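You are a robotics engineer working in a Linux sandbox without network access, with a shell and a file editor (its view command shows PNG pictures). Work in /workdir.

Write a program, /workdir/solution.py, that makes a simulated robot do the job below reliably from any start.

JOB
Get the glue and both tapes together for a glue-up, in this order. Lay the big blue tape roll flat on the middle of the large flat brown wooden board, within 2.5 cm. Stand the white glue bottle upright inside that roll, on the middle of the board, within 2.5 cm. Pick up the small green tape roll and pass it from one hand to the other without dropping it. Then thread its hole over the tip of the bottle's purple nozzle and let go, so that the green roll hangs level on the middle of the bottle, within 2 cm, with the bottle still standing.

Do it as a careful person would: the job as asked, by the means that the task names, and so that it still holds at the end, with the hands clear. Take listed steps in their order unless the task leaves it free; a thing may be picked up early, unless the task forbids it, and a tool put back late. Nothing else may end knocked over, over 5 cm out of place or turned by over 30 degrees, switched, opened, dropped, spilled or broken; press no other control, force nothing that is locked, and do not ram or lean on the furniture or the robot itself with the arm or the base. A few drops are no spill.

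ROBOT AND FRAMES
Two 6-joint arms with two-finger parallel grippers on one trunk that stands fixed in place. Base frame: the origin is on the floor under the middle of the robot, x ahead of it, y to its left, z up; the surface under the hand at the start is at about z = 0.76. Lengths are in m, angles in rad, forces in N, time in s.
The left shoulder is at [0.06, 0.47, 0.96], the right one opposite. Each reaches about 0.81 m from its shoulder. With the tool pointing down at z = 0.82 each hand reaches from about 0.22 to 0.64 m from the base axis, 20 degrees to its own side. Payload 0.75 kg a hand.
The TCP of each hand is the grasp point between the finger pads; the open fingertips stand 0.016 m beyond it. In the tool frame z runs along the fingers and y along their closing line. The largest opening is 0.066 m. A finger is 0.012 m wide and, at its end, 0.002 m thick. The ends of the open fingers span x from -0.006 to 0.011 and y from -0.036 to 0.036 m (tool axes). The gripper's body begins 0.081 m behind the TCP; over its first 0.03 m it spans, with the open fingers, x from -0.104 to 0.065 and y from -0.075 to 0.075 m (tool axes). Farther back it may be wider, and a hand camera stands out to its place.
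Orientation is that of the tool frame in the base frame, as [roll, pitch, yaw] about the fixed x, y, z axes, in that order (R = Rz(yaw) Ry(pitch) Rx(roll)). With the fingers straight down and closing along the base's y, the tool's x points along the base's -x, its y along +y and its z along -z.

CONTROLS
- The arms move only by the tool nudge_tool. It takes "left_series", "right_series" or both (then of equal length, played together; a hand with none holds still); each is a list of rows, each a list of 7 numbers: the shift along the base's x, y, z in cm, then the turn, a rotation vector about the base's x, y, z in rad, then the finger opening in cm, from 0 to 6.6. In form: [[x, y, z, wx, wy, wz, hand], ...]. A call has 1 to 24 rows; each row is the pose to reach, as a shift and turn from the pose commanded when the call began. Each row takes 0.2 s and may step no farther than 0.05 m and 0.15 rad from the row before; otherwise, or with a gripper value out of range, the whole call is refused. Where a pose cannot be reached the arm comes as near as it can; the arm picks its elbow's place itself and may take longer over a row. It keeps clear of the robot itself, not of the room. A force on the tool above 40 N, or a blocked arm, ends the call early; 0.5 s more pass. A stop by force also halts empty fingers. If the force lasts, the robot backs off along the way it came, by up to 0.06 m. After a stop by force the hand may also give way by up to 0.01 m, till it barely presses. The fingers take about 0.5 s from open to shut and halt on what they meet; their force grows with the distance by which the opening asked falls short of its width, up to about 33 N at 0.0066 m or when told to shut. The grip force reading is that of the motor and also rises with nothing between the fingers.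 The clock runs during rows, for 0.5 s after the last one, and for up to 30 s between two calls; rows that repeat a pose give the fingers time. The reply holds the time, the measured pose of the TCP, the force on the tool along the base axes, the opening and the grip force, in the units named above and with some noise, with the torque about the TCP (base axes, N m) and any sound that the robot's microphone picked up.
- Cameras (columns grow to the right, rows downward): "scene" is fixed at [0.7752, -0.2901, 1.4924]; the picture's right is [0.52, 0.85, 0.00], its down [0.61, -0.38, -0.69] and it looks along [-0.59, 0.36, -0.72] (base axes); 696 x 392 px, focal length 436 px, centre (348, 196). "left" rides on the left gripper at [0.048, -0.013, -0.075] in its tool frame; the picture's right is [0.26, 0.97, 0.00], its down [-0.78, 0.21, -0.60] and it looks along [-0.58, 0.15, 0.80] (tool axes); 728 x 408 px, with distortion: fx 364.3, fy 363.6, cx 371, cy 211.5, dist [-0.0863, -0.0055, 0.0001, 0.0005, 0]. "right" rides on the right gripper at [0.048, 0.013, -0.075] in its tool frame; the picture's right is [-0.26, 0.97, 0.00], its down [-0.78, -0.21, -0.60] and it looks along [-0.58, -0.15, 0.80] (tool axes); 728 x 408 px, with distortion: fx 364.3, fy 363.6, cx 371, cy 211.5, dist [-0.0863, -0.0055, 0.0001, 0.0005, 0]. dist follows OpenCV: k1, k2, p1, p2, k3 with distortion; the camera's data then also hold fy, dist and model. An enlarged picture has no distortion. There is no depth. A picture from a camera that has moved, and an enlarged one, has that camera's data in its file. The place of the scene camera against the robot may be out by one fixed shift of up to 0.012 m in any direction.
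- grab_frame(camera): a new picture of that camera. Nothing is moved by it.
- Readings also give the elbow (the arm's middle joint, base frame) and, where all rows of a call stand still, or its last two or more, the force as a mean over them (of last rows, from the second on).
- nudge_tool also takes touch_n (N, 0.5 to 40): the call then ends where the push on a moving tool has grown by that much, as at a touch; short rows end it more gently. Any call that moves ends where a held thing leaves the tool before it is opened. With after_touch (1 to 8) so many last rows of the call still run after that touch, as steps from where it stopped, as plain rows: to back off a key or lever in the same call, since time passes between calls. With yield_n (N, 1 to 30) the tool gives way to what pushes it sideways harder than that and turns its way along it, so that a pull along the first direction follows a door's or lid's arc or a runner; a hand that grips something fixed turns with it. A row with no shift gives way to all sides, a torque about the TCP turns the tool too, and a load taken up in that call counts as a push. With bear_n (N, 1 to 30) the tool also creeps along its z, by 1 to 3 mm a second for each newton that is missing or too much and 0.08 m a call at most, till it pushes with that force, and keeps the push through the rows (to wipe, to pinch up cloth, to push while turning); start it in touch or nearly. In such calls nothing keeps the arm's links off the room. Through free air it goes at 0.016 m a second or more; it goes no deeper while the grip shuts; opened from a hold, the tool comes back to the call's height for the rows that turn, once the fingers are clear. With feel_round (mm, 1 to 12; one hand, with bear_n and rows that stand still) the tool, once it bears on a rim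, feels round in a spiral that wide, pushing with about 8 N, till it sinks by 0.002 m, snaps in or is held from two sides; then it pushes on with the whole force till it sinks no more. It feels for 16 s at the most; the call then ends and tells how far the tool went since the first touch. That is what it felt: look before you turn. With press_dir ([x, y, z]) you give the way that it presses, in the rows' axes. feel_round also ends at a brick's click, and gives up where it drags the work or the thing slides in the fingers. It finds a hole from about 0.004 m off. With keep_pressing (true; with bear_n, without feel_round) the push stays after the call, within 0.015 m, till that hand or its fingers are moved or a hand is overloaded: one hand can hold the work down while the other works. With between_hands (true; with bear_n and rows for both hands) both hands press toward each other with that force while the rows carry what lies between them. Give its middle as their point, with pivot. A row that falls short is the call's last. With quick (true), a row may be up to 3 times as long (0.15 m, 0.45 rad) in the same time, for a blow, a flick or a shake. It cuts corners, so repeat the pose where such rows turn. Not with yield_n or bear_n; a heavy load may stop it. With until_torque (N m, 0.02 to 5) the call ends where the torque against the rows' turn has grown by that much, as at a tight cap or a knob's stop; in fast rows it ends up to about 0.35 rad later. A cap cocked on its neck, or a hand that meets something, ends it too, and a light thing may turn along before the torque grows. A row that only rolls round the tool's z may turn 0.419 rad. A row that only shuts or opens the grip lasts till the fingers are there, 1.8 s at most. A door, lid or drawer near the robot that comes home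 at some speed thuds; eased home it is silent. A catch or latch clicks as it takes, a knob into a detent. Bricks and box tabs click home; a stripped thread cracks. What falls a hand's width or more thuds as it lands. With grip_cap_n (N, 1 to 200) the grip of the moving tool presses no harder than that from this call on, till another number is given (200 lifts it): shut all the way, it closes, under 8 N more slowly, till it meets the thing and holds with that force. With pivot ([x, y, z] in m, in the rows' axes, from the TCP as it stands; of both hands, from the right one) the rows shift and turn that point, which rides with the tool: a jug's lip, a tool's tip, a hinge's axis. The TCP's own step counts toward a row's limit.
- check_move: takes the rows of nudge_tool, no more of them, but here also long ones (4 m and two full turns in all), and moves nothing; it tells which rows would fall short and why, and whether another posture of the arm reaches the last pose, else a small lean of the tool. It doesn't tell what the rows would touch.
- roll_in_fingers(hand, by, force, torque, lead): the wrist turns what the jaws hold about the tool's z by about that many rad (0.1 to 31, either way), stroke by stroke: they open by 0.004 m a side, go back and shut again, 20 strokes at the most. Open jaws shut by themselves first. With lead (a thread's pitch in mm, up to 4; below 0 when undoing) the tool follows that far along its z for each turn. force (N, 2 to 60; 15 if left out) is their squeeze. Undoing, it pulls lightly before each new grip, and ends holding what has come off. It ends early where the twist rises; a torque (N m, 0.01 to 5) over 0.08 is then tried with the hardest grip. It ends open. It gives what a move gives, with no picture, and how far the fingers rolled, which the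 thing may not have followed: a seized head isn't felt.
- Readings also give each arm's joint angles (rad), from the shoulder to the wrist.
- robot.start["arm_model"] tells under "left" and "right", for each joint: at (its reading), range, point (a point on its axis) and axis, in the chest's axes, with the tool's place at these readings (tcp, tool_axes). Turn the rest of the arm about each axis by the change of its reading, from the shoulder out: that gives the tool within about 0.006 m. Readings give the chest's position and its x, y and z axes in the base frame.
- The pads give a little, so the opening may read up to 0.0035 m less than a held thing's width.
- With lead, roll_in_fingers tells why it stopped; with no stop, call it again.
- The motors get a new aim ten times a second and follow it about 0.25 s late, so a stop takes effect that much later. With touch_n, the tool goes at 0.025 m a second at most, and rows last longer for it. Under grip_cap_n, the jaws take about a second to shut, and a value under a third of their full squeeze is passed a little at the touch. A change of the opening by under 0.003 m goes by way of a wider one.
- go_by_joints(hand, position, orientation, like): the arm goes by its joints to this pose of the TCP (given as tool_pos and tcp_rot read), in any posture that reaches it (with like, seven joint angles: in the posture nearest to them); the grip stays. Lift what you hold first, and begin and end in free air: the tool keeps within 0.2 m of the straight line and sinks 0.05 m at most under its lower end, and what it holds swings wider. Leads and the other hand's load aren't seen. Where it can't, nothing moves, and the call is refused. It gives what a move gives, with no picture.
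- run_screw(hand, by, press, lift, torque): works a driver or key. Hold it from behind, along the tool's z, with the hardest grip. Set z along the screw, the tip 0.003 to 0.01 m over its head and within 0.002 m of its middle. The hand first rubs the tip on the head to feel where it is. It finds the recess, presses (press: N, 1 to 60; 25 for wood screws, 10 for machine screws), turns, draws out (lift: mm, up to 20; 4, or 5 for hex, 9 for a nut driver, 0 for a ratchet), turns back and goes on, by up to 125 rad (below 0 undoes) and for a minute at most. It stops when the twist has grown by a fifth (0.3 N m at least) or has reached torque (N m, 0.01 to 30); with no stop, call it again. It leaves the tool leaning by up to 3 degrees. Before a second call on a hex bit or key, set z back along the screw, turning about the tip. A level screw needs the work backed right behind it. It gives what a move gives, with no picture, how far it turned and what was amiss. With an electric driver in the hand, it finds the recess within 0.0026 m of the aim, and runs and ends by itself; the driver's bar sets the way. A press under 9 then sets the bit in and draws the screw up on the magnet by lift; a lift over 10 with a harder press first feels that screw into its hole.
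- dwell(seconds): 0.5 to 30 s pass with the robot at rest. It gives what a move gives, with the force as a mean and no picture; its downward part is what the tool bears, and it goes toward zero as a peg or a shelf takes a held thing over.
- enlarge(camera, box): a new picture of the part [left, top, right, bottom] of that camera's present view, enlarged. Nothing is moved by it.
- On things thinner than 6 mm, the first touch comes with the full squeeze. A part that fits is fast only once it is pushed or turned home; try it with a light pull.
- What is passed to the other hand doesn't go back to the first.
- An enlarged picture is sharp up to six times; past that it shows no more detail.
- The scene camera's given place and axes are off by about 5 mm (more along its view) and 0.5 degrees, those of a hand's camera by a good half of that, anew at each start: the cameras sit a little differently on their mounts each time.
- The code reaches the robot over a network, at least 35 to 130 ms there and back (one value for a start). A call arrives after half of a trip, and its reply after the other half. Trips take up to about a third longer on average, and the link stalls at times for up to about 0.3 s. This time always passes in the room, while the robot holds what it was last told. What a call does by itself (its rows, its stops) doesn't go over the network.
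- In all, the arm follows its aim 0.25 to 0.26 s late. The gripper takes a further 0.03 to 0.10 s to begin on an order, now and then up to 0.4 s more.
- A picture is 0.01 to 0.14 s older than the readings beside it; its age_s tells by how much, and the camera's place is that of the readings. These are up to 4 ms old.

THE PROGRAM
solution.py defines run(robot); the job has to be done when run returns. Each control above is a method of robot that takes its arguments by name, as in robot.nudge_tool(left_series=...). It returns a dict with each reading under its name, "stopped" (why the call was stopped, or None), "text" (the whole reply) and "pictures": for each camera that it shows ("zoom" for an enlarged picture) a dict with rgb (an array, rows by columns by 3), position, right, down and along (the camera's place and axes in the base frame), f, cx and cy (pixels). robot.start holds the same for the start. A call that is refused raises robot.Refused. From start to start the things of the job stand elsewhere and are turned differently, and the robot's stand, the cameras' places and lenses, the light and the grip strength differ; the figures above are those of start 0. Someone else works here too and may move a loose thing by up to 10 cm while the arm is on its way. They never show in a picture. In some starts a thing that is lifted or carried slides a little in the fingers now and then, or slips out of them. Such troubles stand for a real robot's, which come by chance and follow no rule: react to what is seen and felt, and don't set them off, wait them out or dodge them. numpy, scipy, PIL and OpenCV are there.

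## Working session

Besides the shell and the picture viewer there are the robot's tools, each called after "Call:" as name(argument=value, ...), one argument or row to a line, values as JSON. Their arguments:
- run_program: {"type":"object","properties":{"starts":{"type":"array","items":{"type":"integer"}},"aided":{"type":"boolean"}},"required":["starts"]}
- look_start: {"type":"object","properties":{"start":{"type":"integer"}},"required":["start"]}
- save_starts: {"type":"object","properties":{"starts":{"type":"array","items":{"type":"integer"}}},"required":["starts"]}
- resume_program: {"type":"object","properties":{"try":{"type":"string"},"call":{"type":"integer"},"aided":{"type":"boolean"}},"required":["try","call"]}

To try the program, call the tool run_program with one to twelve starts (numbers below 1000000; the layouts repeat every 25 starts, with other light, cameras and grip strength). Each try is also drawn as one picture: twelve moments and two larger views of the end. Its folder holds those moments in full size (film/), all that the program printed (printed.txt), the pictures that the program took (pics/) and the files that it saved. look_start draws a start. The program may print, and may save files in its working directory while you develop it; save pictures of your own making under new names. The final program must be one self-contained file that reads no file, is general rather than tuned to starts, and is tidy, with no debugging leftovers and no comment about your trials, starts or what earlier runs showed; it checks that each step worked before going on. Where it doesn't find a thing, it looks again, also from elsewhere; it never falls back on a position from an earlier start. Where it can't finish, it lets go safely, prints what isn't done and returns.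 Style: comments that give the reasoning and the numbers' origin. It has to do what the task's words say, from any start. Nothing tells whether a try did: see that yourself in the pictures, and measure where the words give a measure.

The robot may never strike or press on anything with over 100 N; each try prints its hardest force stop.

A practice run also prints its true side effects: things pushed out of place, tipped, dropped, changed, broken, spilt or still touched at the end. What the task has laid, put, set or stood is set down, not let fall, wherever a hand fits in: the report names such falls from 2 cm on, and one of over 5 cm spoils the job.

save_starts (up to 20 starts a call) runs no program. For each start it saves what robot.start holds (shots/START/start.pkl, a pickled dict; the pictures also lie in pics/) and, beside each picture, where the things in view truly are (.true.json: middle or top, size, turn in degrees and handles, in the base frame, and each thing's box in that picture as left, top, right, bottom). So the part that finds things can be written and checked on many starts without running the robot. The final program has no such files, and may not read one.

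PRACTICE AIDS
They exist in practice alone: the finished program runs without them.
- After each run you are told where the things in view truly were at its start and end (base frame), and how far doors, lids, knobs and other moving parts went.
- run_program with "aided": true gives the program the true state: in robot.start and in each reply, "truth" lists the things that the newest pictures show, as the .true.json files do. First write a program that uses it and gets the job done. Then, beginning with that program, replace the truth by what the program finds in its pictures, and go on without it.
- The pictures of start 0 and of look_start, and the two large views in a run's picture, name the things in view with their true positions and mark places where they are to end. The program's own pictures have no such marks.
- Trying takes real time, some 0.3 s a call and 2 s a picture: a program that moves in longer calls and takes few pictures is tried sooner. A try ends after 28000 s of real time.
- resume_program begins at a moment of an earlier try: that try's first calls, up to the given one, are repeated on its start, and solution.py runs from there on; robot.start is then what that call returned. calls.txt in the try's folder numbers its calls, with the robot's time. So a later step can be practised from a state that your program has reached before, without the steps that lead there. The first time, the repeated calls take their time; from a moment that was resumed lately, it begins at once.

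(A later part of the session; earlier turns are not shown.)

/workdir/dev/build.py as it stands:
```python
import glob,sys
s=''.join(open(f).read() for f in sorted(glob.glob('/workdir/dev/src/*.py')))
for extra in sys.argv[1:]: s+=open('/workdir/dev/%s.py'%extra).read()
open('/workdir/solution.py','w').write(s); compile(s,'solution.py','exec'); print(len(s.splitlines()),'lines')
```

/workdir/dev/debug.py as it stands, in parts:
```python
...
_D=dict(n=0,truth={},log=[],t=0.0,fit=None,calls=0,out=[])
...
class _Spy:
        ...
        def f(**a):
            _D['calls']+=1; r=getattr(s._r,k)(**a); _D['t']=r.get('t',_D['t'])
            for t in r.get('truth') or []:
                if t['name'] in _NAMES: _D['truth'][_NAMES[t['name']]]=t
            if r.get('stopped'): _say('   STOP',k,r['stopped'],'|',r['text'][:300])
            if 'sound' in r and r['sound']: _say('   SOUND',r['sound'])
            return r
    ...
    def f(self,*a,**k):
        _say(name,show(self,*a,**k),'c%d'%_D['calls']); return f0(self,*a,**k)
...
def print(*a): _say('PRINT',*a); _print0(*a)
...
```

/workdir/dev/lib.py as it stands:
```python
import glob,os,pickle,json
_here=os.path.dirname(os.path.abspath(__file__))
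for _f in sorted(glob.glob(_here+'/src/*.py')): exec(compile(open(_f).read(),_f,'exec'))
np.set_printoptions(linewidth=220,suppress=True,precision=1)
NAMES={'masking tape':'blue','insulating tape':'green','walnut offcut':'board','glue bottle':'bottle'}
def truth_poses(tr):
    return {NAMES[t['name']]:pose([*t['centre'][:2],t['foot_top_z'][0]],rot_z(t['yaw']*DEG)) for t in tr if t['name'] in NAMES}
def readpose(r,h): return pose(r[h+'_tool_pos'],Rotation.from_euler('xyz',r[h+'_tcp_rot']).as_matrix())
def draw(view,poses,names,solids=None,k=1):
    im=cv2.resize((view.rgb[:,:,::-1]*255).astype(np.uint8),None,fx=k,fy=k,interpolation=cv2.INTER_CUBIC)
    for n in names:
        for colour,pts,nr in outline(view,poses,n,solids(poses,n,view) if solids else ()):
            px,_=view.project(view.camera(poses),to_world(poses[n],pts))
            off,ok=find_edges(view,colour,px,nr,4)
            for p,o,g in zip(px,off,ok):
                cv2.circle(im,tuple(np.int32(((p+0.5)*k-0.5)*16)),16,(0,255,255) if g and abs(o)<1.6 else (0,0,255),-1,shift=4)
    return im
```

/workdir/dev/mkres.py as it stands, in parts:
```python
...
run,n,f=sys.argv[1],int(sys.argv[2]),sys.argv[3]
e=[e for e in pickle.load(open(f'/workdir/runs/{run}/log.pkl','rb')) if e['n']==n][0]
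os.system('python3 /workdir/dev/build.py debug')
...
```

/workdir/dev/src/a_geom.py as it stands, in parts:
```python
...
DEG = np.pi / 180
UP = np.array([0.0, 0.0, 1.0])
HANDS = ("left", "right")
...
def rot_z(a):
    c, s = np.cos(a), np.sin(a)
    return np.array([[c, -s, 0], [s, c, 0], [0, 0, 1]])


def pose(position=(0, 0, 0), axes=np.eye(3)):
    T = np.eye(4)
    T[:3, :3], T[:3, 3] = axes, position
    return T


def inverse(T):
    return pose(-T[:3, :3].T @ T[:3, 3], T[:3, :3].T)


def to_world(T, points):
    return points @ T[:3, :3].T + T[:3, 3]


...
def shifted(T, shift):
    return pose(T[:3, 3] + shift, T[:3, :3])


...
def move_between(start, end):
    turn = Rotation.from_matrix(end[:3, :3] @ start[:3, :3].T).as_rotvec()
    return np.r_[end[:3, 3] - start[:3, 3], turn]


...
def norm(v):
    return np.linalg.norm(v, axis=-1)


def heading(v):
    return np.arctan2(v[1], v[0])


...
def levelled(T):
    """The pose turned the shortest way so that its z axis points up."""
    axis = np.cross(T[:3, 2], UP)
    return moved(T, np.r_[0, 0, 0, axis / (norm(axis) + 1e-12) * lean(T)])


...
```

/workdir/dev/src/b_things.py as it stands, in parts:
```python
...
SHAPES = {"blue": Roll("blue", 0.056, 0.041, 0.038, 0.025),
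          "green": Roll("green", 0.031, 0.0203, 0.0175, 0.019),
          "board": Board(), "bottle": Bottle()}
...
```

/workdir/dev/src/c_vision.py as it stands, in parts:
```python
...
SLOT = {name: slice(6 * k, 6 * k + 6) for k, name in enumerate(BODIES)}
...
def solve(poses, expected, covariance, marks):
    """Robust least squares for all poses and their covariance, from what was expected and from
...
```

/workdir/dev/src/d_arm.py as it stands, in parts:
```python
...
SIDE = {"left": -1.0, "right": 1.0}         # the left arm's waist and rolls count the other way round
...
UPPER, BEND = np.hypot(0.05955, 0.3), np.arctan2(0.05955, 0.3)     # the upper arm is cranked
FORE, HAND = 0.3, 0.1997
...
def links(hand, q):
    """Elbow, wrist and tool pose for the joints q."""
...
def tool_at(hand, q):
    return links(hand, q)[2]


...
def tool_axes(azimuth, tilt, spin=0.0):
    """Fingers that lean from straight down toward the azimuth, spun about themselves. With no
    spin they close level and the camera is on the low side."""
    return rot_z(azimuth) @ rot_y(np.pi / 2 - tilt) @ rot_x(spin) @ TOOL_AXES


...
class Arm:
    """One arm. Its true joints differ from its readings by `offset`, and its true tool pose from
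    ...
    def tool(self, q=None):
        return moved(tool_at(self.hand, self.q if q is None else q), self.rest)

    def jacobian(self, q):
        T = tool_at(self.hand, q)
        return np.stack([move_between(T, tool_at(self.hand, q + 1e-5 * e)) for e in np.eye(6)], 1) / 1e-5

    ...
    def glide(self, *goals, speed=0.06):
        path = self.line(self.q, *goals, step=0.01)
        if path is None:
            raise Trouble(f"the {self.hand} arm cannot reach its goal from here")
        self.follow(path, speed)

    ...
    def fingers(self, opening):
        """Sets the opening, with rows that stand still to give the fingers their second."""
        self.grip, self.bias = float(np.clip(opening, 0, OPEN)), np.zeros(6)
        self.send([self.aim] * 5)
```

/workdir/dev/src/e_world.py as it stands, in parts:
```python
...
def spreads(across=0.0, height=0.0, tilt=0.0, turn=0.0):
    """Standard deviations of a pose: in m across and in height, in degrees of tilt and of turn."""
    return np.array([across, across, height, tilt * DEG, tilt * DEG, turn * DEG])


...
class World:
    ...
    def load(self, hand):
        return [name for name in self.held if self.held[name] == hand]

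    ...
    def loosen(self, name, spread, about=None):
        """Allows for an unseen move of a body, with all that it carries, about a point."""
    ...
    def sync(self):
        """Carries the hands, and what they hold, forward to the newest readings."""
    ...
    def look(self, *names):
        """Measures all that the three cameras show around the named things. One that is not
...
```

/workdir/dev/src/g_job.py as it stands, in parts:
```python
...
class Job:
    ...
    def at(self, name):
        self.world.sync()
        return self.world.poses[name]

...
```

Call:
resume_program(
  try="010_start3",
  call=190,
  aided=true,
)

```text
start 3: the program ran to its end; ended at 210 s after 20 calls; force stops 0; side effects: none; picture: runs/011_start3/film.png
truly, at the start (base frame, m): masking tape middle [0.328, 0.019, 0.772], turned 46.0 degrees; walnut offcut middle [0.56, -0.022, 0.77], turned 75.0 degrees; glue bottle middle [0.4, 0.162, 0.847], turned 102.0 degrees; insulating tape middle [0.338, -0.363, 0.769], turned -149.0 degrees; bench brush middle [0.568, 0.219, 0.783], turned -90.0 degrees; pencil middle [0.645, 0.205, 0.764], turned -81.0 degrees
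truly, at the end (base frame, m): masking tape middle [0.559, -0.021, 0.792], turned 0.0 degrees; walnut offcut middle [0.56, -0.022, 0.77], turned 75.0 degrees; glue bottle middle [0.56, -0.02, 0.867], turned 75.0 degrees; insulating tape middle [0.561, -0.02, 0.91], turned 123.0 degrees; bench brush middle [0.568, 0.219, 0.783], turned -90.0 degrees; pencil middle [0.645, 0.205, 0.764], turned -81.0 degrees; red test probe middle [0.725, -0.055, 0.765], turned -90.0 degrees; black test probe middle [0.725, 0.095, 0.765], turned -90.0 degrees; polishing cloth middle [0.566, -0.32, 0.768], its own corners [[0.506, -0.19, 0.761], [0.584, -0.341, 0.761], [0.609, -0.449, 0.761], [0.704, -0.309, 0.761]], 70% lying open; guitar end jack plug middle [0.7, -0.279, 0.767], turned 179.0 degrees; maple test block middle [0.66, 0.35, 0.795], turned -78.0 degrees; amp end jack plug middle [0.77, -0.28, 0.767], turned 178.0 degrees
truly, parts that move: meter dial turns from 0 (shut) to 110 (open) degrees: 0 at the start, 0 to 0 on the way, 0 at the end
125 [ -1.5   0.7 124.5] [ 0.2 -0.3] true tilt 0 0
118 [  0.1  -0.6 120.1] [0.3 0.4] true tilt 0 0
open [  0.1  -0.4 120.1] [ 0.5 -5.5] true tilt 6 0
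out [  0.1  -0.4 120. ] [ 0.5 -4.5] true tilt 5 0
20 s [  0.1  -0.1 119.4] [ 0.7 -4.8] true tilt 5 0
looks 45 calls 210 real 54
```

```bash
cd /workdir && cat > dev/x1.py <<'E'
def go(j):
    w=j.world; arm=j.arms['left']; DY=-0.0035
    def goal(z,dx=0,dy=0):
        T=j.at('green'); return pose(to_world(j.at('bottle'),np.array([dx,dy,z])),levelled(T)[:3,:3])@inverse(T)@arm.tool()
    def show(tag):
        w.loosen('bottle',spreads(0,0,0.5,0)); w.look('green','bottle'); G=inverse(w.poses['bottle'])@w.poses['green']; print(tag,1000*G[:3,3],G[:2,2]/DEG,'true tilt',_D['truth']['green']['tilt'],_D['truth']['bottle']['tilt'])
    arm.glide(goal(0.126,0,DY),speed=0.02); show('126')
    arm.glide(goal(0.1195,0,DY),speed=0.02); show('119')
    w.sync(); arm.fingers(arm.width+0.007); del w.held['green']; w.loosen('green',spreads(.002,.002,3,3)); show('open')
    T=arm.tool(); arm.glide(shifted(T,-0.03*T[:3,2]),speed=0.03); w.loosen('green',spreads(.002,.002,3,3)); show('out')
    w.robot.dwell(seconds=20); w.loosen('green',spreads(.002,.002,3,3)); show('20 s')
    w.robot.dwell(seconds=30); w.loosen('green',spreads(.002,.002,3,3)); show('50 s')
E
python3 dev/mkres.py 010_start3 40 dev/x1.py
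```

```text
1458 lines
resume 010_start3 call 190
```

Call:
resume_program(
  try="010_start3",
  call=190,
  aided=true,
)

```text
start 3: the program ran to its end; ended at 243 s after 24 calls; force stops 0; side effects: none; picture: runs/012_start3/film.png
truly, at the start (base frame, m): masking tape middle [0.328, 0.019, 0.772], turned 46.0 degrees; walnut offcut middle [0.56, -0.022, 0.77], turned 75.0 degrees; glue bottle middle [0.4, 0.162, 0.847], turned 102.0 degrees; insulating tape middle [0.338, -0.363, 0.769], turned -149.0 degrees; bench brush middle [0.568, 0.219, 0.783], turned -90.0 degrees; pencil middle [0.645, 0.205, 0.764], turned -81.0 degrees
truly, at the end (base frame, m): masking tape middle [0.559, -0.021, 0.792], turned 0.0 degrees; walnut offcut middle [0.56, -0.022, 0.77], turned 75.0 degrees; glue bottle middle [0.56, -0.019, 0.867], turned 73.0 degrees; insulating tape middle [0.561, -0.019, 0.91], turned 121.0 degrees; bench brush middle [0.568, 0.219, 0.783], turned -90.0 degrees; red test probe middle [0.725, -0.055, 0.765], turned -90.0 degrees; pencil middle [0.645, 0.205, 0.764], turned -81.0 degrees; black test probe middle [0.725, 0.095, 0.765], turned -90.0 degrees; polishing cloth middle [0.566, -0.32, 0.768], its own corners [[0.506, -0.19, 0.761], [0.584, -0.341, 0.761], [0.609, -0.449, 0.761], [0.704, -0.309, 0.761]], 70% lying open; guitar end jack plug middle [0.7, -0.279, 0.767], turned 179.0 degrees; maple test block middle [0.66, 0.35, 0.795], turned -78.0 degrees; amp end jack plug middle [0.77, -0.28, 0.767], turned 178.0 degrees; meter dial middle [0.942, 0.02, 0.799], turned to 0.0 degrees (shut 0.0, open 110.0)
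truly, parts that move: meter dial turns from 0 (shut) to 110 (open) degrees: 0 at the start, 0 to 0 on the way, 0 at the end
126 [ -0.1  -2.7 125.5] [0.2 0. ] true tilt 0 0
119 [  0.3  -2.3 121.7] [0.4 1.5] true tilt 0 1
open [  0.2  -0.6 120.2] [ 1.1 -6.6] true tilt 8 2
out [  0.2  -0.6 119.9] [ 0.9 -5.5] true tilt 6 0
20 s [  0.2  -0.5 119.4] [ 0.9 -5.4] true tilt 6 0
50 s [  0.3  -0.3 119.2] [ 0.6 -5.6] true tilt 6 0
looks 46 calls 214 real 76
```

```bash
cd /workdir && sed -i 's/DY=-0.0035/DY=0.0035/' dev/x1.py && python3 dev/mkres.py 010_start3 40 dev/x1.py
```

```text
1458 lines
resume 010_start3 call 190
```

Call:
resume_program(
  try="010_start3",
  call=190,
  aided=true,
)

```text
start 3: the program ran to its end; ended at 243 s after 24 calls; force stops 0; side effects: none; picture: runs/013_start3/film.png
truly, at the start (base frame, m): masking tape middle [0.328, 0.019, 0.772], turned 46.0 degrees; walnut offcut middle [0.56, -0.022, 0.77], turned 75.0 degrees; glue bottle middle [0.4, 0.162, 0.847], turned 102.0 degrees; insulating tape middle [0.338, -0.363, 0.769], turned -149.0 degrees; bench brush middle [0.568, 0.219, 0.783], turned -90.0 degrees; pencil middle [0.645, 0.205, 0.764], turned -81.0 degrees
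truly, at the end (base frame, m): masking tape middle [0.559, -0.021, 0.792], turned 0.0 degrees; walnut offcut middle [0.56, -0.022, 0.77], turned 75.0 degrees; glue bottle middle [0.559, -0.019, 0.867], turned 75.0 degrees; insulating tape middle [0.558, -0.019, 0.91], turned 123.0 degrees; bench brush middle [0.568, 0.219, 0.783], turned -90.0 degrees; pencil middle [0.645, 0.205, 0.764], turned -81.0 degrees; red test probe middle [0.725, -0.055, 0.765], turned -90.0 degrees; black test probe middle [0.725, 0.095, 0.765], turned -90.0 degrees; polishing cloth middle [0.566, -0.32, 0.768], its own corners [[0.506, -0.19, 0.761], [0.584, -0.341, 0.761], [0.609, -0.449, 0.761], [0.704, -0.309, 0.761]], 70% lying open; guitar end jack plug middle [0.7, -0.279, 0.767], turned 179.0 degrees; maple test block middle [0.66, 0.35, 0.795], turned -78.0 degrees; amp end jack plug middle [0.77, -0.28, 0.767], turned 178.0 degrees
truly, parts that move: meter dial turns from 0 (shut) to 110 (open) degrees: 0 at the start, 0 to 0 on the way, 0 at the end
126 [  0.1   2.6 125.7] [ 0.1 -0.4] true tilt 0 0
119 [ -0.2   2.2 121.7] [ 0.  -0.9] true tilt 0 1
open [ -0.2   0.7 120. ] [-0.6  2.2] true tilt 2 0
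out [ -0.1   0.8 120.1] [-0.7  0.5] true tilt 1 0
20 s [ -0.1   1.1 119.5] [-0.8  0.3] true tilt 1 0
50 s [ -0.1   1.1 119.5] [-0.7  0.3] true tilt 1 0
looks 46 calls 214 real 75
```

```bash
cd /workdir && cat > dev/x2.py <<'E'
def go(j):
    w=j.world; arm=j.arms['left']; rng=np.random.default_rng(1)
    side=np.sign((inverse(w.poses['bottle'])@arm.tool())[1,3])
    def goal(z,pull=0,az=None):
        T=j.at('green'); B=j.at('bottle'); L=levelled(T)[:3,:3]; grip=inverse(T)@arm.tool()
        if az is not None: L=rot_z(heading(side*B[:3,1])+az-heading(L@grip[:3,3]))@L
        return pose(to_world(B,np.array([0,side*pull,z])),L)@grip
    def show():
        w.loosen('bottle',spreads(0,0,0.5,0)); w.look('green','bottle'); G=inverse(w.poses['bottle'])@w.poses['green']; return '%s%s'%((1000*G[:3,3]*[1,side,1]).round(1),(G[:2,2]*[1,side]/DEG).round(1))
    for k in range(14):
        az=rng.uniform(-25,45)*DEG*1; pull=(0.0035,0.002)[k%2]
        try: arm.glide(goal(0.133,0,az),speed=0.04)
        except Trouble: az=np.nan
        show(); arm.glide(goal(0.125,pull),speed=0.02); show()
        arm.glide(goal(0.1195,pull),speed=0.02); a=show()
        w.sync(); arm.fingers(arm.width+0.008); del w.held['green']; w.loosen('green',spreads(.002,.002,3,3)); b=show()
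        T=arm.tool(); arm.glide(shifted(T,-0.025*T[:3,2]),speed=0.03); w.loosen('green',spreads(.002,.002,3,3)); c=show()
        print('az %.0f pull %.1f yaw %.0f'%(az/DEG,pull*1000,(_D['truth']['green']['yaw']-_D['truth']['bottle']['yaw'])%360),a,b,c,_D['truth']['green']['tilt'])
        arm.fingers(0.029); B=j.at('bottle'); a1=heading(side*B[:3,1])+rng.uniform(-15,25)*DEG; spin=np.pi/2*np.sign(T[2,1])*np.sign(tool_axes(0,np.pi/2,np.pi/2)[2,1])
        def g(out):
            R=tool_axes(a1+np.pi,np.pi/2,spin); return pose(to_world(j.at('green'),UP*0.0095)-(0.036+out)*R[:,2]-0.002*R[:,0],R)
        arm.glide(g(0.02)); show(); arm.glide(g(0),speed=0.03); arm.fingers(0); w.sync(); w.loosen('green',spreads(.002,.002,4,3)); w.held['green']='left'
        arm.glide(shifted(arm.tool(),UP*0.012),speed=0.03); show()
E
python3 dev/mkres.py 010_start3 40 dev/x2.py
```

```text
1458 lines
resume 010_start3 call 190
```

Call:
resume_program(
  try="010_start3",
  call=190,
  aided=true,
)

```text
start 3: the program ran to its end; ended at 563 s after 364 calls; force stops 0; side effects: none; picture: runs/014_start3/film.png
truly, at the start (base frame, m): masking tape middle [0.328, 0.019, 0.772], turned 46.0 degrees; walnut offcut middle [0.56, -0.022, 0.77], turned 75.0 degrees; glue bottle middle [0.4, 0.162, 0.847], turned 102.0 degrees; insulating tape middle [0.338, -0.363, 0.769], turned -149.0 degrees; bench brush middle [0.568, 0.219, 0.783], turned -90.0 degrees; pencil middle [0.645, 0.205, 0.764], turned -81.0 degrees
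truly, at the end (base frame, m): masking tape middle [0.559, -0.021, 0.792], turned 0.0 degrees; walnut offcut middle [0.56, -0.022, 0.77], turned 75.0 degrees; glue bottle middle [0.56, -0.02, 0.867], turned 75.0 degrees; insulating tape middle [0.559, -0.02, 0.91], turned 96.0 degrees; red test probe middle [0.725, -0.055, 0.765], turned -90.0 degrees; black test probe middle [0.725, 0.095, 0.765], turned -90.0 degrees; pencil middle [0.645, 0.205, 0.764], turned -81.0 degrees; bench brush middle [0.568, 0.219, 0.783], turned -90.0 degrees; polishing cloth middle [0.566, -0.32, 0.768], its own corners [[0.506, -0.19, 0.761], [0.584, -0.341, 0.761], [0.609, -0.449, 0.761], [0.704, -0.309, 0.761]], 70% lying open; guitar end jack plug middle [0.7, -0.279, 0.767], turned 179.0 degrees; amp end jack plug middle [0.77, -0.28, 0.767], turned 178.0 degrees; maple test block middle [0.66, 0.35, 0.795], turned -78.0 degrees
truly, parts that move: meter dial turns from 0 (shut) to 110 (open) degrees: 0 at the start, 0 to 0 on the way, 0 at the end
az 11 pull 3.5 yaw 81 [  0.1   2.6 121.3][ 0.5 -0.2] [  0.3   0.6 119.7][0.1 3.6] [  0.3   0.6 119.8][0.1 2.2] 2
az -15 pull 2.0 yaw 47 [ -0.    2.1 121.3][0.2 0.1] [ -0.1   0.8 120. ][0.1 4.6] [ -0.1   1.  120.1][-0.2  3.1] 3
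az -3 pull 3.5 yaw 25 [  0.1   1.8 121.1][ 0.2 -0.5] [  0.1   0.6 119.8][-0.3  4.2] [  0.1   0.5 119.8][-0.5  2.3] 2
az nan pull 2.0 yaw 24 [  0.2   1.6 120.8][0.6 0. ] [  0.2   0.4 119.8][0.5 4.5] [  0.2   0.4 119.9][0.4 2.7] 2
az 13 pull 3.5 yaw 41 [  0.3   2.2 121.2][-0.   0.1] [  0.3   0.7 119.7][0.3 4.7] [  0.3   0.8 119.8][0.2 3.4] 3
az nan pull 2.0 yaw 42 [  0.1   1.1 120.5][0.4 0.2] [  0.    0.6 120.1][0.1 1.5] [  0.1   0.7 120.1][0.  1.4] 1
az -2 pull 3.5 yaw 38 [  0.2   1.9 121.4][-0.2 -0.6] [  0.1   0.3 119.8][0.1 1.7] [  0.1   0.3 119.9][0.1 1.9] 2
az -4 pull 2.0 yaw 24 [  0.2   1.4 120.7][0.6 0.3] [  0.1   0.4 119.8][-0.2  4.4] [  0.1   0.5 119.8][-0.3  3.6] 3
az -16 pull 3.5 yaw 12 [  0.1   2.  121.6][ 0.1 -0.7] [  0.1   0.7 120. ][0.3 3.8] [  0.1   0.8 120.1][0.2 3.2] 3
az -11 pull 2.0 yaw 5 [  0.    1.3 120.7][ 0.3 -0.1] [ -0.    0.6 119.9][0.4 4.7] [  0.    0.5 120. ][-0.1  2. ] 2
az nan pull 3.5 yaw 6 [  0.3   2.  121.3][ 0.3 -0. ] [  0.1   0.6 119.9][0.4 4.3] [  0.1   0.5 119.9][0.3 3. ] 3
az 9 pull 2.0 yaw 21 [  0.1   2.3 121. ][0.  0.8] [  0.2   0.6 119.7][0.1 4.4] [  0.2   0.7 119.7][0.  4.4] 4
n.py", line 1455, in run
    try: _run0(_Spy(robot))
         ~~~~~^^^^^^^^^^^^^
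  File "solution.py", line 1469, in _run0
    go(j)
    ~~^^^
  File "solution.py", line 1491, in go
    arm.glide(g(0.02)); show(); arm.glide(g(0),speed=0.03); arm.fingers(0); w.sync(); w.loosen('green',spreads(.002,.002,4,3)); w.held['green']='left'
                                ~~~~~~~~~^^^^^^^^^^^^^^^^^
  File "solution.py", line 1447, in _glide
    _glide0(self,*g,**k); m=move_between(g[-1],self.tool())
    ~~~~~~~^^^^^^^^^^^^^
  File "solution.py", line 676, in glide
    raise Trouble(f"the {self.hand} arm cannot reach its goal from here")
<run_path>.Trouble: the left arm cannot reach its goal from here

looks 123 calls 554 real 669
```

```bash
cd /workdir
cat > dev/an11.py <<'E'
import sys; sys.path.insert(0,'dev')
from lib import *
from scipy.optimize import least_squares
runs=[r for r in sorted(glob.glob('runs/*')) if int(r[5:8]) in eval(sys.argv[1])]
D=[]
for r in runs:
    L=pickle.load(open(r+'/log.pkl','rb'))
    # gauge: estimated -> true
    A=[];B=[]
    for e in L:
        for n,t in e['truth'].items():
            if n in e['poses'] and n not in e['held']: A.append(to_world(e['poses'][n],UP*SHAPES[n].height/2)); B.append(t['centre'])
    A=np.array(A);B=np.array(B); f=least_squares(lambda x:(to_world(pose([x[0],x[1],0],rot_z(x[2])),A)-B)[:,:2].ravel(),[0,0,0]).x; G=pose([f[0],f[1],0],rot_z(f[2]))
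    for h in HANDS:
        last=None
        for e in L:
            q=e['read'][h]
            if last is not None and norm(q-last)<0.15: D.pop()
            else: last=q
            C=e['cov'][SLOT[h],SLOT[h]]; D.append(dict(run=r,h=h,q=q,T=G@e['poses'][h],sd=np.sqrt(np.diag(C)),load=[n for n in e['held'] if e['held'][n]==h],n=e['n']))
D=[d for d in D if d['sd'][3:].max()<0.012]
def feats(d):
    q=d['q']; h=d['h']; el,wr,T=links(h,q); rad=rot_z(SIDE[h]*q[0])[:,0]
    up=UPPER*np.sin(q[1]+BEND); fo=FORE*np.sin(q[1]+q[2]); J=Arm.jacobian(type('A',(),dict(hand=h))(),q)
    hand=-(J[2]+np.cross(J[3:].T,-0.1*T[:3,2])[:,2])   # torque of unit weight at the hand's middle
    return J,up,fo,hand,-J[2]
keys=sorted({(d['run'],d['h']) for d in D})
def fitmodel(kind):
    rows=[];ys=[];ws=[]; npar=6*len(keys)+30+6*len(keys)
    for d in D:
        J,up,fo,hand,tip=feats(d); X=np.zeros((6,npar)); k=keys.index((d['run'],d['h'])); X[:,6*k:6*k+6]=J; o=6*len(keys)
        if kind>=1:
            X[:,o:o+6]=J*hand; X[:,o+6]=J[:,1]*up; X[:,o+7]=J[:,1]*fo; X[:,o+8]=J[:,2]*fo
            X[:,o+9:o+15]=J*tip*{'bottle':1,'blue':.35}.get((d['load'] or [0])[0],0)
            X[:,o+15:o+21]=J*np.tanh(hand/0.01)*0.1
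        if kind>=2: X[:,o+30+6*k:o+36+6*k]=J*d['q']*0.3
        w=1/np.hypot(d['sd'],[.002]*3+[.005]*3); rows.append(X); ws.append(w); ys.append(move_between(tool_at(d['h'],d['q']),d['T']))
    X=np.vstack(rows);y=np.hstack(ys);w=np.hstack(ws); pr=np.r_[np.full(6*len(keys),1/.03),np.full(30,1/.2),np.full(6*len(keys),1/.03)]
    b=np.linalg.solve((X*w[:,None]).T@(X*w[:,None])+np.diag(pr**2),(X*w[:,None]).T@(y*w)); res=(y-X@b).reshape(-1,6)
    print(kind,'raw',y.reshape(-1,6).std(0)*[1e3,1e3,1e3,57,57,57],'res',res.std(0)*[1e3,1e3,1e3,57,57,57],len(D))
    if kind==1: print(b[:6*len(keys)].reshape(-1,6)*1000); print(b[6*len(keys):6*len(keys)+21]*1000)
    return res
for k in (0,1,2): res=fitmodel(k)
pickle.dump(D,open('dev/hands.pkl','wb'))
E
python3 dev/an11.py "(9,10)"; python3 - <<'E'
import cv2,numpy as np
cv2.imwrite('/workdir/dev/t.png',cv2.resize(np.vstack([cv2.imread('/workdir/runs/%s/look%03d.jpg'%i) for i in (('010_start4',31),('010_start4',32),('010_start1',33),('010_start1',40))]),None,fx=0.66,fy=0.66,interpolation=cv2.INTER_AREA))
E
```

```text
0 raw [4.5 6.2 5.2 2.8 2.3 2.3] res [2.8 3.  1.3 0.2 0.2 0.3] 53
1 raw [4.5 6.2 5.2 2.8 2.3 2.3] res [2.9 3.  1.1 0.2 0.2 0.3] 53
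[[ 10.9   2.2   3.  -11.8 -33.7 -67.5]
 [ 13.5  12.8  -5.3 -44.4 -14.2  22.4]
 [ -2.8   4.4  -2.9  13.   -5.4  80.2]
 [ -8.6   9.6 -12.   36.3  -2.3 -22.8]
 [  5.1  -1.3   2.9 -11.5 -10.4   3.7]
 [-14.    4.6  -6.3  42.5  -6.1  14.6]
 [-15.9 -15.2  13.3  90.6 -43.5   9.2]
 [ -0.2   9.8  -6.   13.4 -26.2  51. ]
 [  1.2  -5.7   8.6  38.  -60.3  45. ]
 [  6.9 -14.9   8.1   2.3   0.7  43.6]]
[  -0.     0.    41.5  -12.7 -147.1   -0.     3.9  -43.   -26.2    0.     0.7   -1.1   -3.9   -3.4    0.    -0.    28.1   14.7   15.7   80.    -0. ]
2 raw [4.5 6.2 5.2 2.8 2.3 2.3] res [2.4 2.6 0.8 0.2 0.1 0.3] 53
```

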